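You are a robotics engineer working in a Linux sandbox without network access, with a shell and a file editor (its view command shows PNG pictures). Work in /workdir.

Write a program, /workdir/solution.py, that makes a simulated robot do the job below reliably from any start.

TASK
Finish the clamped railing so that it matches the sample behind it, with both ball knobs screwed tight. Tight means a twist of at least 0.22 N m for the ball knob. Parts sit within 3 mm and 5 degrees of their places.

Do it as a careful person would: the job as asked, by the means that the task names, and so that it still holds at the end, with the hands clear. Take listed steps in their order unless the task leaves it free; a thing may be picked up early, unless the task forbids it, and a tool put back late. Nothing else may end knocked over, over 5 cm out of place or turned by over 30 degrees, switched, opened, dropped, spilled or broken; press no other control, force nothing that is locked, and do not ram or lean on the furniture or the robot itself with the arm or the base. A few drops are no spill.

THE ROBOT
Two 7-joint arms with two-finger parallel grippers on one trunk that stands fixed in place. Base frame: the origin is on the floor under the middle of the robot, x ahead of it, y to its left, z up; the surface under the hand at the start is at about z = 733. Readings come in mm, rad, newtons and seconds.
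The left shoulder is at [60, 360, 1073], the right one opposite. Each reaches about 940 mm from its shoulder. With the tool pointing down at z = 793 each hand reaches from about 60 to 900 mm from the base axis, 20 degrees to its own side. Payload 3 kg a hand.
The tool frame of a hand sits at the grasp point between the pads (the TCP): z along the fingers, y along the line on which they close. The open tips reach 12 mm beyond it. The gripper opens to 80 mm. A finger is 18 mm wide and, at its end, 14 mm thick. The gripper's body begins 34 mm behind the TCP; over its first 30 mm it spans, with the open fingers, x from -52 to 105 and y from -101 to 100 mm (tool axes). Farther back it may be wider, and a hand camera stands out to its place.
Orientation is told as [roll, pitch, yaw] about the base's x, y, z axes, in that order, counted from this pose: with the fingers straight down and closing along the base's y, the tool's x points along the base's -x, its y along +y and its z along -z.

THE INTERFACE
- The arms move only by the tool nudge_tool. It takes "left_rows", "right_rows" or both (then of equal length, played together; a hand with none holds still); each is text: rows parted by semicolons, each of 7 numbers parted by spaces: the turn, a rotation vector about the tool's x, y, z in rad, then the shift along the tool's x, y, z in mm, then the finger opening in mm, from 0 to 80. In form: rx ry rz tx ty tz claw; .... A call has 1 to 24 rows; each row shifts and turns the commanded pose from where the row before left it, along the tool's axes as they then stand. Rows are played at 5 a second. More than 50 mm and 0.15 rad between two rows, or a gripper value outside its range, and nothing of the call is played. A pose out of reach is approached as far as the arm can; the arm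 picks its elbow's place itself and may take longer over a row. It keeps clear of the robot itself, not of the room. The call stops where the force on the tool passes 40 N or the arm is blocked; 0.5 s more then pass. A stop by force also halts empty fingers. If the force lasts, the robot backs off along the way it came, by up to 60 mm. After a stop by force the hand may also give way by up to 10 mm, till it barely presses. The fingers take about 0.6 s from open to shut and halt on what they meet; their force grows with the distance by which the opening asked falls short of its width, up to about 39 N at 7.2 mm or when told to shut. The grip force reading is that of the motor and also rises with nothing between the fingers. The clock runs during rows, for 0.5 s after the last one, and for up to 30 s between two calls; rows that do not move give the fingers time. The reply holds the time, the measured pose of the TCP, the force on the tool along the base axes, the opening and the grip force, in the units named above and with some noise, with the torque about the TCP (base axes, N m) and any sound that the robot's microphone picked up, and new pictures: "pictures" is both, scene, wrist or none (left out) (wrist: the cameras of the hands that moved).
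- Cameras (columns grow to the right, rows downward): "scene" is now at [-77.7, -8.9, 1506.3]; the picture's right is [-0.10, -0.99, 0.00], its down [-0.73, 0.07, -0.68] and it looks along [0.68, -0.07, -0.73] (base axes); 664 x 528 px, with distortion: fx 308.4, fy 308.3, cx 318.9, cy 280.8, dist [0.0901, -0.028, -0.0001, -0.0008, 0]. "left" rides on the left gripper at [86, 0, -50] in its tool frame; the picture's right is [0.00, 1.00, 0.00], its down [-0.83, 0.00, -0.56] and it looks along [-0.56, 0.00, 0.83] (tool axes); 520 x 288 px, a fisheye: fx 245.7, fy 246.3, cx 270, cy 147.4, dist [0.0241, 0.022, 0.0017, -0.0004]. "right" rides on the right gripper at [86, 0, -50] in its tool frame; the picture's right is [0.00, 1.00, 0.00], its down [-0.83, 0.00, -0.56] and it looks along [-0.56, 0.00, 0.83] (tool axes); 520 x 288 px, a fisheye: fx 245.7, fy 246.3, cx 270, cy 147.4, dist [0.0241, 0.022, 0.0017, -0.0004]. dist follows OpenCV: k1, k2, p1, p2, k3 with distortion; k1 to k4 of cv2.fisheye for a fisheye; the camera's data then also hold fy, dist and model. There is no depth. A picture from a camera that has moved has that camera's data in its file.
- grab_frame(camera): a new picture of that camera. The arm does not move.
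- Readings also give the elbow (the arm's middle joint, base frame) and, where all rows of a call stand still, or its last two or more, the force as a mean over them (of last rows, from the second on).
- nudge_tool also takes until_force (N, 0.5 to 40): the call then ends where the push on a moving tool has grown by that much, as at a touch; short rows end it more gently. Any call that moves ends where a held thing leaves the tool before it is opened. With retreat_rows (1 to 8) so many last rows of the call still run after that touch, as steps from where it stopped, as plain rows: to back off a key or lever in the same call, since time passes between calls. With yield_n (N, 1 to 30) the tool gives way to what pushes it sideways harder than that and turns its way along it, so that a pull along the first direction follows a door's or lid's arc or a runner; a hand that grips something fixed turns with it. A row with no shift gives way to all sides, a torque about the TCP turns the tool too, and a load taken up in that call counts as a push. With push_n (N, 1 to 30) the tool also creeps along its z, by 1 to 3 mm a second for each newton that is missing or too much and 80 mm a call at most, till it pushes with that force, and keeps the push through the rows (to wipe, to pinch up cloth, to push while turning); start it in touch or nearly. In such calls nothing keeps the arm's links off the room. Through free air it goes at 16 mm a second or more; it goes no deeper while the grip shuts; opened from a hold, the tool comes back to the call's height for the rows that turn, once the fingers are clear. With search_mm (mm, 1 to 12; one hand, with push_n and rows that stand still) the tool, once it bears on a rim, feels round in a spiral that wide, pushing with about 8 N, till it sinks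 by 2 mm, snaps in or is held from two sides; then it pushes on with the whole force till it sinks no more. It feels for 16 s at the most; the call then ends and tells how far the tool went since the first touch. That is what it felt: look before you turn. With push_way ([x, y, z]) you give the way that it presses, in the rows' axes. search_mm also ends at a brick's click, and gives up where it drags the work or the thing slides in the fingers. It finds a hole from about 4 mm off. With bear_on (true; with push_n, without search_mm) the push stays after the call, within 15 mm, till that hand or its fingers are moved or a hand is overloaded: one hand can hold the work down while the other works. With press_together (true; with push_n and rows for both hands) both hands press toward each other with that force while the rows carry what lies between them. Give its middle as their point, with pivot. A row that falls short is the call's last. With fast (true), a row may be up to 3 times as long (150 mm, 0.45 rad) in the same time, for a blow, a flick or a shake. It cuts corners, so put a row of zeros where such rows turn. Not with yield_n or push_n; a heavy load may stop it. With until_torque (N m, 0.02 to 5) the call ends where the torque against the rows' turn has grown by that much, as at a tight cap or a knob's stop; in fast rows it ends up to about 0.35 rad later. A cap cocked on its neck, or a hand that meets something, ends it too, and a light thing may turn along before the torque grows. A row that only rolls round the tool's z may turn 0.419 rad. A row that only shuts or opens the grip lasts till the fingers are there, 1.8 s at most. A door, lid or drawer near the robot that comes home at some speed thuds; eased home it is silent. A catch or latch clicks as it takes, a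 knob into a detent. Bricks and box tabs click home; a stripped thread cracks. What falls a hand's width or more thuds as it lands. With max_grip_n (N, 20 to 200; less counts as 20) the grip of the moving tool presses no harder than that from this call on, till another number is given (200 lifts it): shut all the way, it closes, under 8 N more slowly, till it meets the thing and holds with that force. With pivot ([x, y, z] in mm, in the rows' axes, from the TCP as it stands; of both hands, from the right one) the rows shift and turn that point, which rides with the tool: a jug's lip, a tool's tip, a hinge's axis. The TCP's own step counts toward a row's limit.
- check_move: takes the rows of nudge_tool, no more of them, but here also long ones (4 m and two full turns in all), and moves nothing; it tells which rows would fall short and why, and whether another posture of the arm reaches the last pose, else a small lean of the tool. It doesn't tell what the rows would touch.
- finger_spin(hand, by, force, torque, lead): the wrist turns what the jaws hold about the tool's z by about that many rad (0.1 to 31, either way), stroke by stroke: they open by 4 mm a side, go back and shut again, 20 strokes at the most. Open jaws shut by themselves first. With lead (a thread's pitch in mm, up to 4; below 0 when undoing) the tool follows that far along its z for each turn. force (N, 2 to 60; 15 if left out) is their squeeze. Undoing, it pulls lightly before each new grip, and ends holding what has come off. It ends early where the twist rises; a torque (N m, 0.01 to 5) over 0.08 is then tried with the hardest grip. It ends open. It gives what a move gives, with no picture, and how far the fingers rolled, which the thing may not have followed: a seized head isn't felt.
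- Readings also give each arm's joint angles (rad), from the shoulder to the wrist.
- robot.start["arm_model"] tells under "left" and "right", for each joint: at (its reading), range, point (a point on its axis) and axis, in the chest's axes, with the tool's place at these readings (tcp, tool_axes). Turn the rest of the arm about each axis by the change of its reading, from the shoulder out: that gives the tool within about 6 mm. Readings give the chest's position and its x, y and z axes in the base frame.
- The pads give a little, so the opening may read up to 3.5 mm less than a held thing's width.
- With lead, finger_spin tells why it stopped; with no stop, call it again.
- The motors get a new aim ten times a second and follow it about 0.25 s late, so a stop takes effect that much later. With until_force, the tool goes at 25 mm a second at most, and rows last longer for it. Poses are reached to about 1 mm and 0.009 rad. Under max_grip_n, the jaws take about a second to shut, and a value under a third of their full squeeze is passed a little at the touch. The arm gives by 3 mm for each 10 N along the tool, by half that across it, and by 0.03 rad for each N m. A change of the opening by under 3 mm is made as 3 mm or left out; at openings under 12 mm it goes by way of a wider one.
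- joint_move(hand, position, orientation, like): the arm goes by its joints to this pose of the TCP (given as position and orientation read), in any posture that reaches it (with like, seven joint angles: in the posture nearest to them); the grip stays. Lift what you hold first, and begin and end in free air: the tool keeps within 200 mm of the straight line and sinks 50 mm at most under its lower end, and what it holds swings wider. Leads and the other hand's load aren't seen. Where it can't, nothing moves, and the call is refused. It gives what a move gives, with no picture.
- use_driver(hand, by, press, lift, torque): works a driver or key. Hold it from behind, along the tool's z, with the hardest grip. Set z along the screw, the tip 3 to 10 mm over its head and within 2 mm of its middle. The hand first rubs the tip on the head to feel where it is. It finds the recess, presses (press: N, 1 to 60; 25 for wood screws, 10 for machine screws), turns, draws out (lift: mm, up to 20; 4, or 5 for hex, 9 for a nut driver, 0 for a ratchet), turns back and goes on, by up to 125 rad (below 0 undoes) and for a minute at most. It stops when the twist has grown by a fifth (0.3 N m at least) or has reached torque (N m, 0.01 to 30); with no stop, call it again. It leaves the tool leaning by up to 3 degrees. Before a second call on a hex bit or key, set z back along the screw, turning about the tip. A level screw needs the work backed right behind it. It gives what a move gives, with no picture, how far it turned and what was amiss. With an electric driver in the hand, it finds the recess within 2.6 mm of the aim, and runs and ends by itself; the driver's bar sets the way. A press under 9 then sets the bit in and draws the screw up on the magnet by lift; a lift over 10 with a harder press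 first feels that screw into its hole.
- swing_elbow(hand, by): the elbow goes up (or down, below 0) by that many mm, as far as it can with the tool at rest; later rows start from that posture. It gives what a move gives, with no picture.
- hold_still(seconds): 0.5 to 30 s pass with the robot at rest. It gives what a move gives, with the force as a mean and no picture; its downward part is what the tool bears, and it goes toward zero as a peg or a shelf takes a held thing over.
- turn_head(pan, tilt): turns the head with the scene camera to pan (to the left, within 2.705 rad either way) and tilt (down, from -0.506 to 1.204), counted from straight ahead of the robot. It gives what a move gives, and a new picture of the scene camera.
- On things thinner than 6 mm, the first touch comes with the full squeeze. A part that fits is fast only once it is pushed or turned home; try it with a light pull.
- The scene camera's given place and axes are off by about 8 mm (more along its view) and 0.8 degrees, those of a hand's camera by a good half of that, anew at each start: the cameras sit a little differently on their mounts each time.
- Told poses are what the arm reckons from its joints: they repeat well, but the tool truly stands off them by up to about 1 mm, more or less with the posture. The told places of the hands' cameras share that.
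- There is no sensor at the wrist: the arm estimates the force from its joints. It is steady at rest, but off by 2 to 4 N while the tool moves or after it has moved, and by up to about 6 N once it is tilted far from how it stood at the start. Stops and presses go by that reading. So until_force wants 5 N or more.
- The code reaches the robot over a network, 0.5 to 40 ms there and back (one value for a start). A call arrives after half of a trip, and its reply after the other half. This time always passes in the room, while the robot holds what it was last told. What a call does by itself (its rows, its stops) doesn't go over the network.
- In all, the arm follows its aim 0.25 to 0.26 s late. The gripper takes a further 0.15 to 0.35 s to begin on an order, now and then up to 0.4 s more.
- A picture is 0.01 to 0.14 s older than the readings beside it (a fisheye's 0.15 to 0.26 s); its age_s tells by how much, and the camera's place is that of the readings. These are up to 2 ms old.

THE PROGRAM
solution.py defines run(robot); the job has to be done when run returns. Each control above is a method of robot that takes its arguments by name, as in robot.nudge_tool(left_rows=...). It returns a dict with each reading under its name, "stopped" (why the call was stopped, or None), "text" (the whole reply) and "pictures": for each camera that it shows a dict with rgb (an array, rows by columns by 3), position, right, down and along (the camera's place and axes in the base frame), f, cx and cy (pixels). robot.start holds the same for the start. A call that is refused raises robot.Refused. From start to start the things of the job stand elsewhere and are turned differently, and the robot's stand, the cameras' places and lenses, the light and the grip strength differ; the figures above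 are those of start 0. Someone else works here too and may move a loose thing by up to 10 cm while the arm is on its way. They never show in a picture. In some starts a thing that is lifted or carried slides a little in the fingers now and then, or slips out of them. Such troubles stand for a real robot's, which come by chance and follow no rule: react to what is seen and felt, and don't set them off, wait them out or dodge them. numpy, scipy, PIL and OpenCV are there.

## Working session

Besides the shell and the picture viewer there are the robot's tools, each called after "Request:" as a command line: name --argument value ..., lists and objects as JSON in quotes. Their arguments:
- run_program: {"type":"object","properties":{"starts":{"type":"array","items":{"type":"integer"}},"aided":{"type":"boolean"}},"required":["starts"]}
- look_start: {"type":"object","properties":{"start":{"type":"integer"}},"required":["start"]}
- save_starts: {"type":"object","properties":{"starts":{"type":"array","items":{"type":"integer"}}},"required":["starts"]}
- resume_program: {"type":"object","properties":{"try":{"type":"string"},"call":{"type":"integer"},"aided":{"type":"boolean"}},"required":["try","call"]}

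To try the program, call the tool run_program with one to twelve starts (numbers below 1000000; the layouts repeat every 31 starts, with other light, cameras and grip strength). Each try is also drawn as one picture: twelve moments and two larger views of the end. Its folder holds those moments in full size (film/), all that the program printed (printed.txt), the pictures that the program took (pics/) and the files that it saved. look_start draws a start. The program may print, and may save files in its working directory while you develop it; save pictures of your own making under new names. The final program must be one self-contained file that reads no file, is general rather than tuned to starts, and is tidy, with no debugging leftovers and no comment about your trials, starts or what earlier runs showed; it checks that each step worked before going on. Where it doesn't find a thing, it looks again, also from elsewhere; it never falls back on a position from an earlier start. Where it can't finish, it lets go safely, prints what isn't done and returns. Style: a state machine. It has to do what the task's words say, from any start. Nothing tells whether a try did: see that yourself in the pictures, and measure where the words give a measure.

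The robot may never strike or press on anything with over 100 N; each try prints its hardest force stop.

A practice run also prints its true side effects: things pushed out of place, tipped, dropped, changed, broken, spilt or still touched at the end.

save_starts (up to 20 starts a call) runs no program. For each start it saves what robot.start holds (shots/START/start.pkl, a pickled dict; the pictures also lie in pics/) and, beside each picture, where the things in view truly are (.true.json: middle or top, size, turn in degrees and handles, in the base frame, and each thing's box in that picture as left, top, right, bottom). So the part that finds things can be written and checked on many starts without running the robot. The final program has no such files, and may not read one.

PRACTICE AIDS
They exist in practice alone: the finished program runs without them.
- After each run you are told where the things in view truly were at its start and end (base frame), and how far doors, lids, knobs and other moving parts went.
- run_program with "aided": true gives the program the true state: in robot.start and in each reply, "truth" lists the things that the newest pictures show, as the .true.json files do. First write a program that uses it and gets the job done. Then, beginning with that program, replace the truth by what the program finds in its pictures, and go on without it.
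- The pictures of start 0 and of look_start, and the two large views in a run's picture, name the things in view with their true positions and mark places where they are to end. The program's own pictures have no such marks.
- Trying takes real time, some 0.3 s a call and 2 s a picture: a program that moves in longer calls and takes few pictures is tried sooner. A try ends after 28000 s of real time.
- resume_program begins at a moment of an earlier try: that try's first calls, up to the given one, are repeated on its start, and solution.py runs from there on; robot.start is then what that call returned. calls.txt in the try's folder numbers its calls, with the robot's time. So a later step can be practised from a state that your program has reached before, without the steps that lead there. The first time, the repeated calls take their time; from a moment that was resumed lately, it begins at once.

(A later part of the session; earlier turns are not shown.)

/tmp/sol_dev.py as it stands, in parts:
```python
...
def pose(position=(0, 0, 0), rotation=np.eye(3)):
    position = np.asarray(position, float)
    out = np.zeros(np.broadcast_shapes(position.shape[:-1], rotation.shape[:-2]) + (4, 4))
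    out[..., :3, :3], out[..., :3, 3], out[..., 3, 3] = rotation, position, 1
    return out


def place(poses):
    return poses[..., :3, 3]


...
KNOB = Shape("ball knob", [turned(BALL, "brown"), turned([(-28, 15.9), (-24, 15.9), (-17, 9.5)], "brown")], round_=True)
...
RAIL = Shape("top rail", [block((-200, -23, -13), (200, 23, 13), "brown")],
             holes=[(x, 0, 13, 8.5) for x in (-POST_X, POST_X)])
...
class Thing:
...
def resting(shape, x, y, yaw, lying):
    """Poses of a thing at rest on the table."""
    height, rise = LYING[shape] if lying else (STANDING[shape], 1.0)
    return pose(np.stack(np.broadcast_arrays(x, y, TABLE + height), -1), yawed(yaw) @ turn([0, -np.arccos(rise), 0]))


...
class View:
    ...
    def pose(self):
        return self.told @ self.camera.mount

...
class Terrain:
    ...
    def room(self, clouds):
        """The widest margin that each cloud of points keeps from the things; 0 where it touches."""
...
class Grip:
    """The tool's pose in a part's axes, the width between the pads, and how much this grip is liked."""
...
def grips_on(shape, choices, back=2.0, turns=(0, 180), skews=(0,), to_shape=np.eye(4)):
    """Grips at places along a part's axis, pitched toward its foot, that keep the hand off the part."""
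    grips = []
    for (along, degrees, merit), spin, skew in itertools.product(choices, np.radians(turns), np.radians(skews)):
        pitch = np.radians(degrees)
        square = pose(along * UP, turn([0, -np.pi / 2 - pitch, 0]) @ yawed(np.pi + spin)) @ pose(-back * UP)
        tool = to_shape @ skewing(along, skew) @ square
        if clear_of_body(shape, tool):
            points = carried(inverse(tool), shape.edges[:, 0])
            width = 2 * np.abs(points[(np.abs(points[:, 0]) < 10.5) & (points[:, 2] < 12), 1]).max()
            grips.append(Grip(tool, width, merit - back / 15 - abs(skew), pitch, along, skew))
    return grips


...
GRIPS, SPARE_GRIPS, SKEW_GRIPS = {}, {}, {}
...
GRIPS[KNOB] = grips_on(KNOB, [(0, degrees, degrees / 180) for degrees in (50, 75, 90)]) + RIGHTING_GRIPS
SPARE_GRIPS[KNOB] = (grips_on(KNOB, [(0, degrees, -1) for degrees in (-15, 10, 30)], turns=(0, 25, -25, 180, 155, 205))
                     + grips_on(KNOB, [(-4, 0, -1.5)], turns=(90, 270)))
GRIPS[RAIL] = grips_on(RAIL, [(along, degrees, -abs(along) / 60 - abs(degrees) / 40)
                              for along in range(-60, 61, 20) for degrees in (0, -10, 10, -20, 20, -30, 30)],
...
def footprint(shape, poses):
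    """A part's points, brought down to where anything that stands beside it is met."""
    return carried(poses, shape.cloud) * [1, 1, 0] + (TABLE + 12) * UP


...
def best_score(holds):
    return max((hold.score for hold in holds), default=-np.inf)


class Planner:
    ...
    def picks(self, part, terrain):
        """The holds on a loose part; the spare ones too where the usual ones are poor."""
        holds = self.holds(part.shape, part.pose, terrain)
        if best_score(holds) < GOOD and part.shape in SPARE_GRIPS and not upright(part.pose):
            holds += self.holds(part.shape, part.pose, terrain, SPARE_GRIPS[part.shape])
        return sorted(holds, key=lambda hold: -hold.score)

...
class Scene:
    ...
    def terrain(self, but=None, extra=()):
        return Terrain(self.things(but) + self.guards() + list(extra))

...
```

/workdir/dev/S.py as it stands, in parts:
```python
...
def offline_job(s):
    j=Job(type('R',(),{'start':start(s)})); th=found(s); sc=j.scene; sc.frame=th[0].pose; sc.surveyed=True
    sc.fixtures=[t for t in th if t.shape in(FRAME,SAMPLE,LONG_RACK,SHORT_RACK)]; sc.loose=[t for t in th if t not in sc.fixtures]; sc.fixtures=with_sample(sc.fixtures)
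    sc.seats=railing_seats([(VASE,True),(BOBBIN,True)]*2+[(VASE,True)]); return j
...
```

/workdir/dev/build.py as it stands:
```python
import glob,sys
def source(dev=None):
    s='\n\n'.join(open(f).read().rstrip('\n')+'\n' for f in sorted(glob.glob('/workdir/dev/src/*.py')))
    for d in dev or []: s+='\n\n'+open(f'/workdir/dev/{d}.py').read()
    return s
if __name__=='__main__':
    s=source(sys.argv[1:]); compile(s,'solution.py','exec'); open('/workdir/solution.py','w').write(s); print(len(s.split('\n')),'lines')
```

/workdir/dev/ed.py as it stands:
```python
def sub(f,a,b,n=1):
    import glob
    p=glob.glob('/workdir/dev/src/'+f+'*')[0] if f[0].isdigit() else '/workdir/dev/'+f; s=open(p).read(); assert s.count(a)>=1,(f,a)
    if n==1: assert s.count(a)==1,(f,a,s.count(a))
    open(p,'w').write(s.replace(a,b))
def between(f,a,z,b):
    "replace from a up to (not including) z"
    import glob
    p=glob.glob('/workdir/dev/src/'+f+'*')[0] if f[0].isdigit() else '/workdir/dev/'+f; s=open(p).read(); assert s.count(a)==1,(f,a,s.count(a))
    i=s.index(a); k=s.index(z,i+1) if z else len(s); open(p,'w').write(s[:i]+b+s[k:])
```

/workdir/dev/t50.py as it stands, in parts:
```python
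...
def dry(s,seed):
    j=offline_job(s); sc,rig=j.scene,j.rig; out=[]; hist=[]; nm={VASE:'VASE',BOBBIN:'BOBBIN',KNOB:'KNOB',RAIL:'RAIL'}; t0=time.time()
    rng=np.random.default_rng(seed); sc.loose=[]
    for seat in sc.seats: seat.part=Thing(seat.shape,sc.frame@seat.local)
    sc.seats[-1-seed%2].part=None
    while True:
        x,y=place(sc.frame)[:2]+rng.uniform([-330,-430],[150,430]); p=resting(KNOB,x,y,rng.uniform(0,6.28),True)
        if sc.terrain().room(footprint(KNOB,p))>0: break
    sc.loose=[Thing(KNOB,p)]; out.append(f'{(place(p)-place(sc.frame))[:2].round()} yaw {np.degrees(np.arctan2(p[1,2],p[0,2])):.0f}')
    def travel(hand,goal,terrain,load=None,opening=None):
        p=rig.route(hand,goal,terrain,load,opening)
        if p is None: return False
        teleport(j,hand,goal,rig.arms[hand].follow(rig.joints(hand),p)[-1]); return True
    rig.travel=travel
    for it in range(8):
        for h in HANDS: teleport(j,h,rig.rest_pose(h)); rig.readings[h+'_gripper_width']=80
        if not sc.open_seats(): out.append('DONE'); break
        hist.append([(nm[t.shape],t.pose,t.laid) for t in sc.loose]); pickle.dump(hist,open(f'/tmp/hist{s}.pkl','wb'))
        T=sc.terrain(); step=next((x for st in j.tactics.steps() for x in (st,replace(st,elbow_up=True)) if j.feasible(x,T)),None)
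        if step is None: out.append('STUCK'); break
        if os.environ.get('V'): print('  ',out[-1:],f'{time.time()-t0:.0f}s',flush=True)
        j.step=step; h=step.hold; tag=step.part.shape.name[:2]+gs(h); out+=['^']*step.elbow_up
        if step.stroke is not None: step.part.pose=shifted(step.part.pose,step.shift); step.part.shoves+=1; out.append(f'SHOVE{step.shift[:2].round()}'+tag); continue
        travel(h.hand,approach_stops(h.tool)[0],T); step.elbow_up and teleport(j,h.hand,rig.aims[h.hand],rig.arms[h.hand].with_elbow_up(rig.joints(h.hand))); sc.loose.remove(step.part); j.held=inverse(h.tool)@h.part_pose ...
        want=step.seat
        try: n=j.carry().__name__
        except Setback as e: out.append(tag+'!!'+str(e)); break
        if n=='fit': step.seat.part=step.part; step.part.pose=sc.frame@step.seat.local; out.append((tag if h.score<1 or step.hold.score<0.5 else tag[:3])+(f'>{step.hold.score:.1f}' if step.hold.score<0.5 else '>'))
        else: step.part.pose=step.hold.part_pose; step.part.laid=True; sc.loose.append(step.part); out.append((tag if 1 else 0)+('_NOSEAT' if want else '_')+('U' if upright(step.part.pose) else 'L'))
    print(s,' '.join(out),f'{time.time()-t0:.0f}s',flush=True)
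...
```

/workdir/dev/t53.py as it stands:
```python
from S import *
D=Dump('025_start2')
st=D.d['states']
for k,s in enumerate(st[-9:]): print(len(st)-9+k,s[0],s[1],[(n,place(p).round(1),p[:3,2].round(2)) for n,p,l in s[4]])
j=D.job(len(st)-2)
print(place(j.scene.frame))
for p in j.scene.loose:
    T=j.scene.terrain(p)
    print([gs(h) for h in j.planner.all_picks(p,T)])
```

```bash
cd /workdir/dev; cat src/02_shapes.py
```

```text
# ---------------------------------------------------------------- shapes of the things

class Piece:
    """A convex solid of one colour, with points along its edges and the two faces that meet there."""

    def __init__(self, corners, colour, spacing):
        self.corners, self.colour = corners, colour
        self.low, self.high = corners.min(0), corners.max(0)
        hull = ConvexHull(corners)
        self.planes = np.unique(hull.equations.round(5), axis=0)
        rows = []
        for face, (normal, others) in enumerate(zip(hull.equations[:, :3], hull.neighbors)):
            for side, other in enumerate(others):
                if other > face and normal @ hull.equations[other, :3] < 0.9999:
                    a, b = corners[np.delete(hull.simplices[face], side)]
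                    count = max(1, round(np.linalg.norm(b - a) / spacing))
                    for share in (np.arange(count) + 0.5) / count:
                        rows.append([a + share * (b - a), unit(b - a), normal, hull.equations[other, :3]])
        self.edges = np.array(rows)


def block(low, high, colour, spacing=6.0):
    return Piece(grid(*zip(low, high)), colour, spacing)


def turned(profile, colour, x=0.0, z=0.0):
    """A solid of revolution about the z axis from (height, radius) pairs."""
    ring = np.linspace(0, 2 * np.pi, 20, endpoint=False)
    corners = [[x + 1.006 * r * np.cos(a), 1.006 * r * np.sin(a), z + s] for s, r in profile for a in ring]
    return Piece(np.array(corners), colour, 3.5)


def mirrored(profile):
    return [(-s, r) for s, r in profile]


class Shape:
    """A union of convex pieces; holes are (x, y, z, radius) in faces that look along z."""

    def __init__(self, name, pieces, holes=(), round_=False):
        self.name, self.pieces, self.round = name, pieces, round_
        self.holes = np.array(holes, float).reshape(-1, 4)
        self.edges = np.concatenate([p.edges for p in pieces])
        self.edge_colours = np.concatenate([[p.colour] * len(p.edges) for p in pieces])
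        points = np.concatenate([p.corners for p in pieces] + [self.edges[:, 0]])
        self.skin = points[np.unique(np.round(points / 5), axis=0, return_index=True)[1]]
        self.cloud = points[np.unique(np.round(points / 12), axis=0, return_index=True)[1]]
        self.middles = pose([(p.low + p.high) / 2 for p in pieces])
        self.halves = np.array([(p.high - p.low) / 2 for p in pieces])
        self.colours = np.array([p.colour for p in pieces])


TENON = [(75, 7), (86, 7), (89, 4.5)]


def baluster(name, colour, both_ends, between):
    ends = [turned(TENON, "pale"), turned(mirrored(TENON), "pale")]
    runs = both_ends + [mirrored(run) for run in both_ends] + between
    return Shape(name, ends + [turned(run, colour) for run in runs], round_=True)


VASE = baluster("brown baluster", "brown", [[(61, 8.3), (68.5, 12.8), (75, 12.9)]], [
    [(-61, 8.3), (-50, 13.1), (-40, 15.5), (-31, 16.7), (-15, 14.8), (0, 12.2), (15, 9.7)],
    [(15, 9.7), (27, 7.9)], [(27, 7.9), (47, 7.1)], [(47, 7.1), (55, 11.5), (61, 8.3)]])
BOBBIN = baluster("teal baluster", "teal", [[(16, 9), (22, 13.1), (28, 7.9)], [(28, 7.9), (55, 7.9)], [(55, 7.9), (67, 13), (75, 13)]],
                  [[(-16, 9), (-8, 13.8), (8, 13.8), (16, 9)]])
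BALL = [(0.5 + 19.6 * np.sin(a), 19.6 * np.cos(a)) for a in np.radians(np.arange(-63, 82, 18))] + [(20, 0.5)]
KNOB = Shape("ball knob", [turned(BALL, "brown"), turned([(-28, 15.9), (-24, 15.9), (-17, 9.5)], "brown")], round_=True)
KNOB_BASE = 28.0

POST_X, SLOT_X = 178.0, 56.0 * np.arange(-2, 3)
FRAME_FOOT, POST_TOP, STUD_TOP = 36.0, 150.0, 188.0
RAIL = Shape("top rail", [block((-200, -23, -13), (200, 23, 13), "brown")],
             holes=[(x, 0, 13, 8.5) for x in (-POST_X, POST_X)])


def frame_pieces():
    """Bottom rail and posts, with the origin in the mouth of the middle hole and x along the rail."""
    return [block((-200, -25, -FRAME_FOOT), (200, 25, 0), "brown")] + [
        block((x - 17, -17, 0), (x + 17, 17, POST_TOP), "brown") for x in (-POST_X, POST_X)]


FRAME = Shape("frame", frame_pieces() + [piece for x in (-POST_X, POST_X) for piece in (
    turned([(POST_TOP, 8), (171, 8), (174, 5.5)], "pale", x),
    turned([(174, 4), (STUD_TOP, 4)], "steel", x),
    block((x + np.sign(x) * 22 - 4, -28, -FRAME_FOOT), (x + np.sign(x) * 22 + 4, 28, -2), "steel"),
    block((x + np.sign(x) * 34 - 22, -32, -FRAME_FOOT), (x + np.sign(x) * 34 + 22, 32, 4 - FRAME_FOOT), "steel"))],
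    holes=[(x, 0, 0, 7.2) for x in SLOT_X])
SAMPLE_FOOT = 94.0
SAMPLE = Shape("sample", frame_pieces() + [
    block((-200, -23, POST_TOP), (200, 23, 176), "brown"),
    block((-210, -50, -SAMPLE_FOOT), (210, 50, -FRAME_FOOT), "pale"),
    block((-130, -17, 0), (130, 17, POST_TOP), "other")]
    + [turned(BALL, "brown", x, 176 + KNOB_BASE) for x in (-POST_X, POST_X)])
LONG_RACK = Shape("rack", [block((-100, -20, -10), (100, 20, 10), "pale")])
SHORT_RACK = Shape("rack", [block((-65, -20, -10), (65, 20, 10), "pale")])


@dataclass(eq=False)
class Thing:
    shape: Shape
    pose: np.ndarray
    laid: bool = False
    shoves: int = 0
    troubles: int = 0


LYING = {VASE: (16.0, -0.04), BOBBIN: (14.0, 0.0), KNOB: (20.0, 0.19)}
STANDING = {BOBBIN: 95.0, KNOB: KNOB_BASE, RAIL: 13.0, LONG_RACK: 10.0, SHORT_RACK: 10.0}


def resting(shape, x, y, yaw, lying):
    """Poses of a thing at rest on the table."""
    height, rise = LYING[shape] if lying else (STANDING[shape], 1.0)
    return pose(np.stack(np.broadcast_arrays(x, y, TABLE + height), -1), yawed(yaw) @ turn([0, -np.arccos(rise), 0]))


@dataclass(eq=False)
class Seat:
    """A part's place in the frame's axes, how high over it the part first touches, and when its turn comes."""
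    shape: Shape
    local: np.ndarray
    entry: float
    stage: int
    part: Thing = None
    tight: bool = False


def railing_seats(pattern):
    """The seats for a pattern of (shape, foot down), in the order of work: vases first, from the posts inward."""
    slots = sorted(zip(SLOT_X, pattern), key=lambda slot: (slot[1][0] is not VASE, -abs(slot[0])))
    return ([Seat(shape, pose([x, 0, 75], turn([0 if foot_down else np.pi, 0, 0])), 14, 0) for x, (shape, foot_down) in slots]
            + [Seat(RAIL, pose([0, 0, POST_TOP + 13]), STUD_TOP - POST_TOP, 1)]
            + [Seat(KNOB, pose([x, 0, POST_TOP + 26 + KNOB_BASE]), 12, 2) for x in (-POST_X, POST_X)])


def aligning(shape, at, goal):
    """The least rigid motion that brings a part to a pose; a round part may end spun about its axis."""
    spin = shortest_turn(at[:3, 2], goal[:3, 2]) if shape.round else turn_vector(axes(goal) @ axes(at).T)
    return pose(place(goal), turn(spin)) @ pose(-place(at))


def apart(shape, at, goal):
    """The farthest that any point of a part is from where it would be at another pose."""
    points = carried(at, shape.cloud)
    return np.linalg.norm(carried(aligning(shape, at, goal), points) - points, axis=1).max()


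def solids(things, colour=None):
    """The boxes round the pieces of some things, or round those of one colour, as poses and half sizes."""
    chosen = [(t, (t.shape.colours == colour) | (colour is None)) for t in things]
    return (np.concatenate([t.pose @ t.shape.middles[own] for t, own in chosen] + [np.zeros((0, 4, 4))]),
            np.concatenate([t.shape.halves[own] for t, own in chosen] + [np.zeros((0, 3))]))


def joined(*boxes):
    return tuple(np.concatenate(part) for part in zip(*boxes))


def hidden(eyes, points, boxes, margin=1.0):
    """Which lines of sight from the eyes to the points pass through one of the boxes."""
    eyes, points = np.broadcast_arrays(eyes, points)
    back, half = inverse(boxes[0]), boxes[1][:, None] + margin
    start = carried(back, eyes.reshape(-1, 3))
    way = carried(back, points.reshape(-1, 3)) - start
    way[np.abs(way) < 1e-9] = 1e-9
    a, b = (-half - start) / way, (half - start) / way
    enter, leave = np.minimum(a, b).max(-1), np.maximum(a, b).min(-1)
    return ((enter < leave) & (enter < 1) & (leave > 0)).any(0).reshape(points.shape[:-1])


def backed(eyes, points, boxes, margin=1.0):
    """Which lines of sight go on from the points to one of the boxes."""
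    return hidden(points, points + 800 * unit(points - eyes), boxes, margin)


# ---------------------------------------------------------------- shape of a hand, in tool axes

HAND_CAMERA = pose([86, 0, -51], np.array([[0, 1, 0], [-0.827, 0, -0.562], [-0.562, 0, 0.827]]).T)
HAND_BODY = np.array([[(-32, -102, -100), (32, 102, -34)], [(-52, -16, -85), (-26, 16, -48)],
                      [(32, -14, -85), (106, 14, -34)], [(-48, -55, -165), (48, 55, -100)],
                      [(-35, -92, -138), (35, -55, -104)], [(-10, 55, -116), (10, 100, -100)]], float)


def box_skin(low, high, spacing):
    points = grid(*[np.linspace(a, b, int(np.ceil((b - a) / spacing)) + 1) for a, b in zip(low, high)])
    return points[(np.isclose(points, low) | np.isclose(points, high))[:, :2].any(1) | np.isclose(points[:, 2], high[2])]


def tapered(points):
    """The housing narrows toward the fingers and toward its ends."""
    x, y, z = points.T
    return np.stack([x * (0.67 + ramp(-z, 34, 100) * (0.33 - 0.2 * (y / 102) ** 2)), y * (0.95 + 0.05 * ramp(-z, 34, 50)), z], 1)


BODY_CLOUD = np.concatenate([tapered(box_skin(*HAND_BODY[0], 13))]
                            + [box_skin(low, high, step) for (low, high), step in zip(HAND_BODY[1:], (16, 15, 25, 18, 23))])


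def finger_cloud(opening):
    rings = [(12, 9, 14), (2, 9, 14), (-8, 9.5, 16), (-20, 10, 21), (-34, 10.5, 26)]
    return np.array([[x * width, side * (opening / 2 + y * thick), z] for z, width, thick in rings
                     for x in (-1, 0, 1) for y in (0, 0.5, 1) for side in (-1, 1)])


def hand_cloud(opening):
    return np.concatenate([finger_cloud(opening), BODY_CLOUD])


def hand_boxes(tool, opening):
    """What a hand hides from a camera: the fingers and the body."""
    middles = [(0, side * (opening / 2 + y), z) for side in (-1, 1) for y, z in ((7, 0), (14, -23))] + [(0, 0, -67)]
    halves = [(10, 8, 13), (11, 15, 11)] * 2 + [(32, 102, 33)]
    return tool @ pose(middles), np.array(halves, float)
```

```bash
cd /workdir/dev; cat src/05_arm.py; cat t18.py
```

```text
# ---------------------------------------------------------------- room to move in

LINK_GAP = 6.0


class Terrain:
    """The heights of things over the table, once for each of several margins round them."""
    MARGINS = np.array([1, 2.5, 4, 7, 12, 20, 35])
    CORNER, CELLS = np.array([200, -1000]), np.array([1000, 1900])

    def __init__(self, things):
        self.boxes = solids(things)
        self.heights = np.full((len(self.MARGINS), *self.CELLS), 15, np.uint16)
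        ring = yawed(np.linspace(0, 2 * np.pi, 16, endpoint=False))[:, :2, 0]
        corners = [carried(t.pose, piece.corners) for t in things for piece in t.shape.pieces]
        for points in sorted(corners, key=lambda c: c[:, 2].max()):
            foot = cv2.convexHull((points[:, :2] - self.CORNER).astype(np.float32))
            for margin, layer in zip(self.MARGINS, self.heights):
                wide = (foot + (margin - 0.5) * ring).reshape(-1, 2)[:, ::-1]
                height = 10 * max(points[:, 2].max() - TABLE + margin, 1.5)
                cv2.fillConvexPoly(layer, cv2.convexHull(np.round(wide * 8).astype(np.int32)), height, shift=3)

    def room(self, clouds):
        """The widest margin that each cloud of points keeps from the things; 0 where it touches."""
        cells = np.clip(np.round(clouds[..., :2] - self.CORNER).astype(np.int32), 0, self.CELLS - 1)
        index = (cells[..., 0] * self.CELLS[1] + cells[..., 1]).reshape(-1, clouds.shape[-2])
        heights = 10 * (clouds[..., 2] - TABLE).reshape(index.shape)
        room, left = np.zeros(len(index)), np.arange(len(index))
        for margin, layer in zip(self.MARGINS, self.heights):
            left = left[(heights[left] > layer.ravel()[index[left]]).all(1)]
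            room[left] = margin
        return room.reshape(clouds.shape[:-2])

    def link_room(self, links):
        """How far the balls that stand for an arm's links keep from the things and the table."""
        room = links[..., 2] - TABLE
        for box, half in zip(*self.boxes):
            if box[2, 3] + np.abs(box[2, :3]) @ half > links[..., 2].min(initial=np.inf) - 100:
                outside = np.maximum(np.abs((links - place(box)) @ axes(box)) - half, 0)
                room = np.minimum(room, np.linalg.norm(outside, axis=-1))
        return (room - Arm.BALLS[:, -1]).min(-1)


# ---------------------------------------------------------------- an arm

class Arm:
    """Predicts the postures that the arm takes when its tool is led along a path."""
    NEUTRAL = np.array([0, -0.2, 0, 2.2, 0, 1.15, 0])
    STRETCHED_ELBOW = 0.62
    # Offsets from the wrist toward the elbow, the bulge of the forearm, the tool's axis and its tip; radius.
    BALLS = np.array([(384, 0, 0, 0, 65), (300, 0, 0, 0, 62), (230, 0, 0, 0, 60), (170, 25, 0, 0, 58), (110, 65, 0, 0, 48),
                      (55, 82, 0, 0, 46), (0, 85, 0, 0, 54), (0, 40, 0, 0, 52), (0, 0, 0, 0, 52), (0, 0, 44, 0, 50),
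                      (0, 0, 88, -40, 48), (0, 0, 88, 10, 50), (0, 0, 88, 60, 48)])

    def __init__(self, model, chest):
        self.zero, self.limits = np.array(model["at"]), np.array(model["range"])
        self.limits[3, 0] = self.STRETCHED_ELBOW
        self.points = carried(chest, np.array(model["point"]))
        self.axes = unit(np.array(model["axis"]) @ axes(chest).T)
        self.tool = chest @ pose(model["tcp"], np.array(model["tool_axes"]).T)
        self.skews = np.cross(np.eye(3), self.axes[:, None])
        self.shoulder = self.points[0]
        self.neutral = np.append(self.NEUTRAL[:6], self.limits[6].mean())
        tool, _, joint_axes = self.forward(self.neutral[None])
        self.middle_yaw = np.arctan2(-tool[0, 1, 0], -tool[0, 0, 0])
        self.yaw_signs = np.sign(joint_axes[0, [0, 6], 2])

    def forward(self, joints):
        """Tool poses, and a point on and the direction of each joint's axis."""
        rotation, shift = np.tile(np.eye(3), (len(joints), 1, 1)), np.zeros((len(joints), 3))
        points, directions = np.empty((2, len(joints), 7, 3))
        angles = (joints - self.zero).T[:, :, None, None]
        for k, (skew, sine, cosine) in enumerate(zip(self.skews, np.sin(angles), np.cos(angles))):
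            points[:, k], directions[:, k] = rotation @ self.points[k] + shift, rotation @ self.axes[k]
            rotation = rotation @ (np.eye(3) + sine * skew + (1 - cosine) * (skew @ skew))
            shift = points[:, k] - rotation @ self.points[k]
        return pose(shift, rotation) @ self.tool, points, directions

    def approach(self, joints, goals, rounds):
        """Least joint motion toward the goal poses; also gives how far off they remain, in mm."""
        for _ in range(rounds):
            tools, points, directions = self.forward(joints)
            twist = np.cross(axes(tools), axes(goals), axis=1).sum(2) / 2
            error = np.concatenate([(place(goals) - place(tools)) / 1000, twist], 1)
            slopes = np.concatenate([np.cross(directions, place(tools)[:, None] - points) / 1000, directions], 2)
            damped = np.swapaxes(slopes, 1, 2) @ slopes + 2e-5 * np.eye(6)
            step = (slopes @ np.linalg.solve(damped, error[..., None]))[..., 0]
            joints = joints + step / np.maximum(1, np.abs(step).max(1, keepdims=True) / 0.35)
        return joints, np.linalg.norm(error * [1000, 1000, 1000, 200, 200, 200], axis=1)

    def slack(self, joints):
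        return np.minimum(joints - self.limits[:, 0], self.limits[:, 1] - joints).min(-1)

    def links(self, joints):
        """The middles of the balls that stand for the forearm and the wrist."""
        tools, points, directions = self.forward(joints)
        wrist, tip, side = points[:, 5], tools[:, :3, 2], np.sign(self.shoulder[1])
        ways = [side * directions[:, 4], -side * directions[:, 5], unit(np.cross(tip, np.cross(place(tools) - wrist, tip))), tip]
        return wrist[:, None] + self.BALLS[:, :4] @ np.stack(ways, 1)

    def bearing(self, positions):
        return np.arctan2(positions[..., 1] - self.shoulder[1], positions[..., 0] - self.shoulder[0])

    def course(self, tools):
        """Poses as position, lean from straight down, and yaw within the wrist's range."""
        lean = shortest_turn(-UP, tools[..., :3, 2])
        level = turn(-lean) @ axes(tools)
        middle = self.middle_yaw + self.bearing(place(tools))
        yaw = middle + wrapped(np.arctan2(-level[..., 1, 0], -level[..., 0, 0]) - middle)
        return np.concatenate([place(tools), lean[..., :2], yaw[..., None]], -1)

    def rough_yaw(self, joints, course):
        """The tool's yaw as the wrist's joints tell it, which says on which side of its range the wrist is."""
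        return self.middle_yaw + self.bearing(course) + self.yaw_signs[1] * (joints[6] - self.neutral[6] + joints[4])

    @staticmethod
    def poses(course):
        lean = np.concatenate([course[..., 3:5], 0 * course[..., :1]], -1)
        return pose(course[..., :3], turn(lean) @ yawed(course[..., 5]) @ TOOL_DOWN)

    def drawn_in(self, course, height):
        """About the same yaw with the tool straight down at an easy reach, where it can roll freely."""
        out = course[..., :2] - self.shoulder[:2]
        easy = course.copy()
        easy[..., :2] = self.shoulder[:2] + unit(out) * np.clip(np.linalg.norm(out, axis=-1, keepdims=True), 400, 620)
        middle = self.middle_yaw + self.bearing(course)
        easy[..., 2], easy[..., 3:5], easy[..., 5] = height, 0, np.clip(course[..., 5], middle - 2.6, middle + 2.6)
        return easy

    def solve(self, tools):
        """Postures for poses, as reached from the neutral one, and their slack (below 0: out of reach)."""
        goal = self.course(tools)
        easy, bearing = self.drawn_in(goal, 1000), self.bearing(goal)
        joints = np.tile(self.neutral, (len(goal), 1))
        joints[:, [0, 6]] += self.yaw_signs * np.stack([bearing, easy[:, 5] - bearing - self.middle_yaw], 1)
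        for share in np.linspace(0, 1, 7):
            joints, _ = self.approach(joints, self.poses(easy + share * (goal - easy)), 2)
        joints, miss = self.approach(joints, tools, 4)
        return joints, np.where(miss < 1, self.slack(joints), -1)

    def follow(self, joints, path):
        """The postures along a path, or None where the arm cannot keep to it."""
        least, postures = min(0.02, self.slack(joints) - 0.03), [joints[None]]
        for goal in path:
            posture, miss = self.approach(postures[-1], goal[None], 3)
            if miss[0] > 3 or self.slack(posture[0]) < least or np.abs(posture - postures[-1]).max() > 0.5:
                return None
            postures.append(posture)
        return np.concatenate(postures[1:])


def steps_along(corners, stride, twist):
    """A course through some corners, cut into steps of at most stride mm and twist rad."""
    steps = []
    for a, b in zip(corners, corners[1:]):
        spin = np.linalg.norm(b[3:5] - a[3:5]) + abs(b[5] - a[5])
        count = int(np.ceil(max(np.linalg.norm(b[:3] - a[:3]) / stride, spin / twist)))
        steps += [a + (b - a) * k / count for k in range(1, count + 1)]
    return np.array(steps or corners[-1:])


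def clear_of_arm(links, tools, other_arm):
    """Whether an arm's links and hand keep away from the points along the other arm."""
    own = np.concatenate([links, carried(tools, np.array([[0, -60, -60], [0, 60, -60], [60, 0, -40]]))], 1)
    return np.linalg.norm(own[:, :, None] - other_arm, axis=-1).min((1, 2)) > 170


def find_route(arm, joints, start, goal, cloud, terrain, other_arm, pace):
    """The shortest of some ways up, over and down that the arm can follow with room all round."""
    first, last = arm.course(start), arm.course(goal)
    first[5] += 2 * np.pi * np.round((arm.rough_yaw(joints, first) - first[5]) / (2 * np.pi))
    lowest = max(first[2], last[2])

    def raised(course, height):
        return np.concatenate([course[:2], [max(height, course[2])], course[3:]])

    ways = [[first, last]]
    for height in [lowest, lowest + 40] + [h for h in (920, 1000, 1070, 1130, 1200) if h > lowest + 60]:
        for up, down in itertools.product((height, first[2] + 40, 0), (height, last[2] + 40, 0)):
            ends = raised(first, min(up, height)), raised(last, min(down, height))
            easy = arm.drawn_in(first, height), arm.drawn_in(last, height)
            ways += [[first, ends[0], *middle, ends[1], last] for middle in ([], easy[:1], easy[1:], easy)]
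    distinct = {np.round(steps_along(way, 60, 0.3), 1).tobytes(): way for way in ways}
    fallback = None
    for way in sorted(distinct.values(), key=lambda way: len(steps_along(way, 20, 0.06))):
        fine = steps_along(way, 16, 0.08)
        passing = np.minimum(*(np.abs((fine - end) * [1, 1, 0, 200, 200, 200]).max(1) for end in (first, last)))
        clouds = carried(arm.poses(fine), cloud)
        room = np.minimum(terrain.room(clouds), clouds[..., 2].min(1) - TABLE)
        if (room < np.minimum(7, passing / 4 - 1)).any():
            continue
        roomy = (room >= np.minimum(20, passing / 4 - 1)).all()
        if fallback is not None and not roomy:
            continue
        path = arm.poses(steps_along(way, *pace))
        postures = arm.follow(joints, path)
        if postures is None:
            continue
        links = arm.links(postures)
        if (terrain.link_room(links) > LINK_GAP).all() and clear_of_arm(links, path, other_arm)[len(path) // 8:].all():
            if roomy:
                return path
            fallback = path
    return fallback
# offline dry run of the whole plan (no physics)
from S import *
def dry(s):
    j=offline_job(s); sc,rig=j.scene,j.rig; out=[]; hist=[]; nm={VASE:'VASE',BOBBIN:'BOBBIN',KNOB:'KNOB',RAIL:'RAIL'}; t0=time.time()
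    def travel(hand,goal,terrain,load=None,opening=None):
        p=rig.route(hand,goal,terrain,load,opening)
        if p is None: return False
        teleport(j,hand,goal,rig.arms[hand].follow(rig.joints(hand),p)[-1]); return True
    rig.travel=travel
    for it in range(35):
        for h in HANDS: teleport(j,h,rig.rest_pose(h)); rig.readings[h+'_gripper_width']=80
        if not sc.open_seats(): out.append('DONE'); break
        hist.append([(nm[t.shape],t.pose,t.laid) for t in sc.loose]); pickle.dump(hist,open(f'/tmp/hist{s}.pkl','wb'))
        T=sc.terrain(); step=next((st for st in j.tactics.steps() if j.feasible(st,T)),None)
        if step is None: out.append('STUCK'); break
        if os.environ.get('V'): print('  ',out[-1:],f'{time.time()-t0:.0f}s',flush=True)
        j.step=step; h=step.hold; tag=step.part.shape.name[:2]+gs(h); out+=['^']*bool(step.start)
        if step.stroke is not None: step.part.pose=shifted(step.part.pose,step.shift); step.part.shoves+=1; out.append(f'SHOVE{step.shift[:2].round()}'+tag); continue
        step.start and teleport(j,h.hand,*step.start); travel(h.hand,approach_stops(h.tool)[0],T); sc.loose.remove(step.part); j.held=inverse(h.tool)@h.part_pose; rig.readings[h.hand+'_gripper_width']=h.grip.width-1
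        want=step.seat
        try: n=j.carry().__name__
        except Setback as e: out.append(tag+'!!'+str(e)); break
        if n=='fit': step.seat.part=step.part; step.part.pose=sc.frame@step.seat.local; out.append((tag if h.score<1 or step.hold.score<0.5 else tag[:3])+(f'>{step.hold.score:.1f}' if step.hold.score<0.5 else '>'))
        else: step.part.pose=step.hold.part_pose; step.part.laid=True; sc.loose.append(step.part); out.append((tag if h.score<1 else tag[:3])+('_NOSEAT' if want else '_'))
    print(s,' '.join(out),f'{time.time()-t0:.0f}s',flush=True)
for s in map(int,sys.argv[1:]): dry(s)
```

```bash
cd /workdir/dev; export OMP_NUM_THREADS=1 OPENBLAS_NUM_THREADS=1; cp -r src /tmp/src_v6; cat ed.py; python3 - <<'E'
from ed import *
sub('06','''            width = 2 * np.abs(points[(np.abs(points[:, 0]) < 10.5) & (points[:, 2] < 12), 1]).max()
            grips.append(Grip(tool, width, merit - back / 15 - abs(skew), pitch, along, skew))''','''            between = points[(np.abs(points[:, 0]) < 10.5) & (points[:, 2] < 12), 1]
            tool = tool @ pose([0, (between.min() + between.max()) / 2, 0])
            grips.append(Grip(tool, np.ptp(between), merit - back / 15 - abs(skew), pitch, along, skew))''')
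between('06','SPARE_GRIPS[KNOB] = (','GRIPS[RAIL]','''SPARE_GRIPS[KNOB] = [grip for back in (2.0, 6.0) for grip in grips_on(
    KNOB, [(0, degrees, -1) for degrees in range(-35, 41, 15)], back, range(0, 360, 30))]
''')
E
grep -n -A3 'SPARE_GRIPS\[KNOB' src/06*; python3 t53.py | tail -1
cat > t54.py <<'E'
from S import *
# coverage of a lying knob round the finished frame
j=offline_job(int(sys.argv[1])); sc=j.scene; sc.loose=[]
for seat in sc.seats[:-1]: seat.part=Thing(seat.shape,sc.frame@seat.local)
T=sc.terrain(); print(place(sc.frame), len(SPARE_GRIPS[KNOB]))
for dx in (-70,-60,-54,-50,-46,46,54,70,100,130,160,185):
    row=[]
    for yaw in range(0,360,30):
        p=resting(KNOB,*(place(sc.frame)[:2]+[dx,float(sys.argv[2])]),np.radians(yaw),True)
        if not T.room(footprint(KNOB,p)+[np.sign(dx)*2*(abs(dx)<60),0,0]): row.append('  x '); continue
        s=best_score(j.planner.picks(Thing(KNOB,p),T)); row.append('%4.1f'%s if s>-9 else '  - ')
    print('%4d'%dx,*row,flush=True)
E
time python3 t54.py 2 -70
```

```text
def sub(f,a,b,n=1):
    import glob
    p=glob.glob('/workdir/dev/src/'+f+'*')[0] if f[0].isdigit() else '/workdir/dev/'+f; s=open(p).read(); assert s.count(a)>=1,(f,a)
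    if n==1: assert s.count(a)==1,(f,a,s.count(a))
    open(p,'w').write(s.replace(a,b))
def between(f,a,z,b):
    "replace from a up to (not including) z"
    import glob
    p=glob.glob('/workdir/dev/src/'+f+'*')[0] if f[0].isdigit() else '/workdir/dev/'+f; s=open(p).read(); assert s.count(a)==1,(f,a,s.count(a))
    i=s.index(a); k=s.index(z,i+1) if z else len(s); open(p,'w').write(s[:i]+b+s[k:])
52:SPARE_GRIPS[KNOB] = [grip for back in (2.0, 6.0) for grip in grips_on(
53-    KNOB, [(0, degrees, -1) for degrees in range(-35, 41, 15)], back, range(0, 360, 30))]
54-GRIPS[RAIL] = grips_on(RAIL, [(along, degrees, -abs(along) / 60 - abs(degrees) / 40)
55-                              for along in range(-60, 61, 20) for degrees in (0, -10, 10, -20, 20, -30, 30)],
['r(0,25,t1)o59s-0.2', 'r(0,25,t-12)o60s-0.3', 'r(0,25,t1)o56s-0.4']
[ 789.98 -100.2   769.34] 144
 -70  2.6  1.0  1.3  1.2  1.2  1.3  0.8  1.2  1.2  1.2  1.2  1.8
 -60  2.0 -0.0  0.9  0.7  0.6  0.7 -1.5  0.6  0.7  0.7  0.9  1.1
 -54   x    x   0.5 -0.3 -0.2  0.0   -  -0.1 -0.1 -0.3  0.4   x 
 -50   x    x    x  -4.5 -0.4 -0.7   -  -0.5 -0.4 -4.6   x    x 
 -46   x    x    x  -4.5 -0.6   -    -    -  -0.6 -4.6   x    x 
  46   -    -    -    -    x    x    x    x    x    -    -    - 
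  54   -    -    -    -    -    x    x    x    -    -    -    - 
  70   -    -    -    -    -    -    -    -    -    -    -    - 
 100   -    -    -    -    -    -    -    -    -    -    -    - 
 130   -    -    -    -    -    -    -    -    -    -    -    - 
 160   -    -    -    -    -    -    -    -    -    -    -    - 
 185   -    -    -    -    -    -    -    -    -    -    -    - 
real	0m17.953s
user	0m17.843s
sys	0m0.054s
```

```bash
cd /workdir/runs; for r in 019 021 025; do for d in ${r}_*; do awk -v d=$d '/PICK/{p=$4" "$5; n[p]++} /left the (tool|fingers)/&&/SETBACK/{print d, p, $0}' $d/log.txt | cut -c1-90; done; done; grep -h 'PICK ball' 019_*/log.txt 021_*/log.txt 025_*/log.txt | wc -l
```

```text
019_start24 brown baluster [423s c196] SETBACK the right hand did not get there: stopped i
019_start24 brown baluster [489s c229] SETBACK the brown baluster did not come up: stopped
019_start26 brown baluster [214s c94] SETBACK the brown baluster did not come up: stopped 
019_start26 brown baluster [390s c177] SETBACK the brown baluster did not come up: stopped
019_start26 brown baluster [627s c245] SETBACK the brown baluster did not come up: stopped
019_start26 teal baluster [904s c376] SETBACK the right hand did not get there: stopped in
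019_start28 brown baluster [441s c205] SETBACK the left hand did not get there: stopped in
019_start28 ball knob [984s c396] SETBACK the ball knob did not come up: stopped in row 7 
019_start28 ball knob [986s c398] SETBACK the ball knob has left the fingers
019_start5 brown baluster [233s c108] SETBACK the brown baluster did not come up: stopped 
019_start5 teal baluster [568s c295] SETBACK the right hand did not get there: stopped in 
019_start5 teal baluster [985s c496] SETBACK the teal baluster did not come up: stopped in
019_start5 top rail [1121s c561] SETBACK the top rail did not come up: stopped in row 6 (r
019_start5 top rail [1123s c563] SETBACK the top rail has left the fingers
021_start14 teal baluster [384s c184] SETBACK the right hand did not get there: stopped in
021_start15 top rail [514s c249] SETBACK the right hand did not get there: stopped in row 
021_start15 top rail [574s c280] SETBACK the top rail did not come up: stopped in row 4 (r
021_start15 top rail [634s c311] SETBACK the top rail did not come up: stopped in row 7 (r
021_start2 ball knob [465s c228] SETBACK the right hand did not get there: stopped in row 
021_start2 ball knob [614s c293] SETBACK the right hand did not get there: stopped in row 
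021_start2 ball knob [764s c356] SETBACK the ball knob did not come up: stopped in row 6 (
021_start2 ball knob [1538s c717] SETBACK the ball knob did not come up: stopped in row 5 
021_start6 teal baluster [455s c220] SETBACK the right hand did not get there: stopped in 
021_start6 ball knob [664s c326] SETBACK the ball knob did not come up: stopped in row 5 (
021_start6 ball knob [1131s c440] SETBACK the left hand did not get there: stopped in row 
025_start2 teal baluster [367s c180] SETBACK the right hand did not get there: stopped in 
025_start2 ball knob [933s c323] SETBACK the left hand did not get there: stopped in row 1
025_start25 teal baluster [463s c197] SETBACK the right hand did not get there: stopped in
105
```

```bash
cd /workdir/dev; export OMP_NUM_THREADS=1 OPENBLAS_NUM_THREADS=1; python3 - <<'E'
from ed import *
sub('06','for degrees in range(-35, 41, 15)]','for degrees in range(-22, 45, 11)]')
E
python3 t54.py 2 -70 | head -6 & python3 t54.py 0 120; wait; sed -i 's/step=next((x for st in j.tactics.steps() for x in (st,replace(st,elbow_up=True)) if j.feasible(x,T)),None)/step=next((st for st in j.tactics.steps() if j.feasible(st,T)),None)/; s/bool(step.start)/bool(step.start)/; s/out+=\[.^.\]\*step.elbow_up/out+=["^"]*bool(step.start)/; s/travel(h.hand,approach_stops(h.tool)\[0\],T); step.elbow_up and teleport(j,h.hand,rig.aims\[h.hand\],rig.arms\[h.hand\].with_elbow_up(rig.joints(h.hand)));/step.start and teleport(j,h.hand,*step.start); travel(h.hand,approach_stops(h.tool)[0],T);/' t50.py; (python3 t50.py 0 14 > /tmp/a.txt & python3 t50.py 14 28 > /tmp/b.txt; wait); cat /tmp/a.txt /tmp/b.txt | cut -c1-200
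```

```text
[690.89 -99.42 768.66] 168
 -70  2.5  1.9  1.2  1.2  1.2  1.1  1.2  1.1  1.2  1.2  1.2  1.9
 -60  1.9  1.1  0.9  0.6  0.9  0.9  0.7  0.9  0.9  0.7  0.9  1.1
 -54   x    x   0.0 -0.3  0.4  0.1 -0.6  0.1  0.4 -0.3  0.0   x 
 -50   x    x    x  -1.7 -0.7 -0.3   -  -0.2 -0.7 -1.7   x    x 
 -46   x    x    x  -2.0   -  -1.6   -  -1.6   -  -2.0   x    x 
[ 789.98 -100.2   769.34] 168
 -70  2.6  1.3  1.3  1.3  1.3  1.2  1.3  1.2  1.3  1.2  1.3  1.8
 -60  2.0  0.7  0.9  0.7  1.0  1.0  0.5  1.0  0.9  0.7  0.9  1.1
 -54   x    x   0.1 -0.3  0.4  0.2 -0.6  0.2  0.4 -0.2  0.1   x 
 -50   x    x    x  -1.9 -0.6 -0.1   -  -0.2 -0.6 -2.0   x    x 
 -46   x    x    x  -1.9   -  -1.5   -  -1.6   -  -1.9   x    x 
  46   -    -    -    -    x    x    x    x    x    -    -    - 
  54   -    -    -    -    -    x    x    x    -    -    -    - 
  70   -    -    -    -    -    -    -    -    -    -    -    - 
 100   -    -    -    -    -    -    -    -    -    -    -    - 
 130   -    -    -    -    -    -    -    -    -    -    -    - 
 160   -    -    -    -    -    -    -    -    -    -    -    - 
 185   -    -    -    -    -    -    -    -    -    -    -    - 
0 [-322.  269.] yaw 148 bar(0,65,t0)o63s2.3_U bal> DONE 31s
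1 [-84. 387.] yaw -128 bal(0,35,t12)o47s1.1_U bar> DONE 3s
2 [-204. -173.] yaw 113 bal(0,35,t-0)o63s2.6_U bal> DONE 3s
3 [-289. -226.] yaw 108 bal(0,35,t-0)o63s2.6_U bar> DONE 3s
4 [123.  10.] yaw 171 STUCK 5s
5 [ 56. 265.] yaw 5 bal(0,11,t-1)o65s0.2_L bar(0,35,t-0)o63s2.6_U bar> DONE 8s
6 [ -72. -135.] yaw -47 bal(0,-11,t-0)o63s1.2_L bar(0,65,t0)o63s2.4_U bal> DONE 8s
7 [-222. -172.] yaw 134 bal(0,35,t-0)o63s2.6_U bar> DONE 4s
8 [-173.  419.] yaw -65 bal(0,65,t0)o53s2.0_U bar> DONE 3s
9 [  88. -183.] yaw 37 STUCK 5s
10 [ 129. -251.] yaw 118 bar(0,-11,t6)o63s0.3_L bal(0,35,t-0)o63s2.6_U bal> DONE 8s
11 [-268.   -1.] yaw 36 bar(0,65,t0)o63s2.5_U bar> DONE 3s
12 [-210.  384.] yaw -112 bar(0,35,t-0)o63s2.6_U bal> DONE 3s
13 [-205. -364.] yaw 161 bar(0,35,t18)o44s0.3_U bar> DONE 4s
14 [  69. -120.] yaw 73 STUCK 6s
15 [-308.   62.] yaw -127 bal(0,65,t0)o63s2.4_U bar> DONE 3s
16 [-58. -60.] yaw -146 bar(0,33,t0)o53s0.5_L bar(0,35,t-0)o63s2.6_U bal> DONE 9s
17 [-153. -245.] yaw -41 bar(0,65,t6)o53s1.9_U bar> DONE 3s
18 [-138.  187.] yaw -79 bar(0,35,t-6)o53s1.7_U bal> DONE 4s
19 [-128.  366.] yaw -81 bar(0,35,t-0)o47s1.4_U bar> DONE 3s
20 [-196.  -33.] yaw -136 bal(0,65,t0)o63s2.3_U bal> DONE 4s
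21 [-287.  112.] yaw 173 bal(0,35,t-0)o63s2.5_U bar> DONE 3s
22 [-154. -259.] yaw -148 bar(0,35,t6)o63s2.1_U bar> DONE 3s
23 [-275.  132.] yaw 127 bar(0,65,t0)o63s2.4_U bar> DONE 3s
24 [-171.  -82.] yaw 27 bar(0,35,t6)o63s1.9_U bar> DONE 3s
25 [-253. -430.] yaw -102 bar(0,35,t-0)o63s2.3_U bar> DONE 3s
26 [ -94. -228.] yaw -156 bar(0,35,t-0)o63s2.4_U bal> DONE 3s
27 [-175.  371.] yaw 104 bal(0,35,t-0)o63s2.3_U bar> DONE 3sTraceback (most recent call last):
  File "/workdir/dev/t54.py", line 12, in <module>
    print('%4d'%dx,*row,flush=True)
    ~~~~~^^^^^^^^^^^^^^^^^^^^^^^^^^
BrokenPipeError: [Errno 32] Broken pipe
Exception ignored on flushing sys.stdout:
BrokenPipeError: [Errno 32] Broken pipe
```

```bash
cd /workdir/dev; export OMP_NUM_THREADS=1 OPENBLAS_NUM_THREADS=1; (python3 t18.py 1 8 25 > /tmp/a.txt 2>&1 & python3 t18.py 27 30 24 > /tmp/b.txt 2>&1; wait); cat /tmp/a.txt /tmp/b.txt | cut -c1-700; python3 build.py tail_log; wc -l ../solution.py
```

```text
1 ^ SHOVE[ 0. 13.]brr(-31,-14,t2)o0s1.6 SHOVE[ 0. 13.]brr(-31,-14,t2)o0s1.3 SHOVE[-5.  3.]brr(-31,-14,t2)o0s1.8 SHOVE[ 0. 13.]brr(-31,-14,t2)o0s1.8 SHOVE[ 0. 13.]brr(-31,-14,t2)o0s1.6 ^ SHOVE[-11.   5.]brr(37,0,t2)o0s2.4 brr(36,0,t-6)o24s0.5_ brl> brl> brl_ brl> ter> ter> tol> bar> bal> DONE 103s
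8 brr_ brr_ brl_ brl(-71,-15,t-1,k-32)o44s-0.2_ brr> brr> brr> ter> ter> tor> bar> bar> DONE 30s
25 tor_ SHOVE[ 6. -1.]brr(37,29,t-2)o0s1.4 SHOVE[  1. -25.]brr(37,29,t-2)o0s1.9 SHOVE[  3. -13.]brr(37,29,t-2)o0s0.9 SHOVE[  3. -13.]brr(37,29,t-2)o0s0.3 SHOVE[ -5. -48.]brr(37,29,t-2)o0s1.3 brr(36,0,t-12)o21s-0.7_ brr> brl_ brr> brr_ brl> ter> ter> tor> bar> bar_ bal> DONE 128s
27 brl(-71,0,t0)o34s0.9_ ^ SHOVE[-1. 48.]brl(-31,-14,t2)o0s0.2 ^ SHOVE[-9. 59.]brl(37,-14,t2)o0s0.9 SHOVE[6. 1.]brl(68,-14,t2)o0s1.2 SHOVE[6. 1.]brl(68,-14,t2)o0s1.0 brl(-71,-45,t12)o31s-0.2_ brl> brr> brr_ brl> ter> ter> tor> bar> bar_ bal> DONE 149s
30 brl> brr> brl> ter> ter> tol> bar> bar_ bal> DONE 13s
24 brr_ brr(-31,0,t-16,k20)o45s0.6_ brr> brr> brr_ brr> ter> ter> tor> bar> bar> DONE 18s
2338 lines
2337 ../solution.py
```

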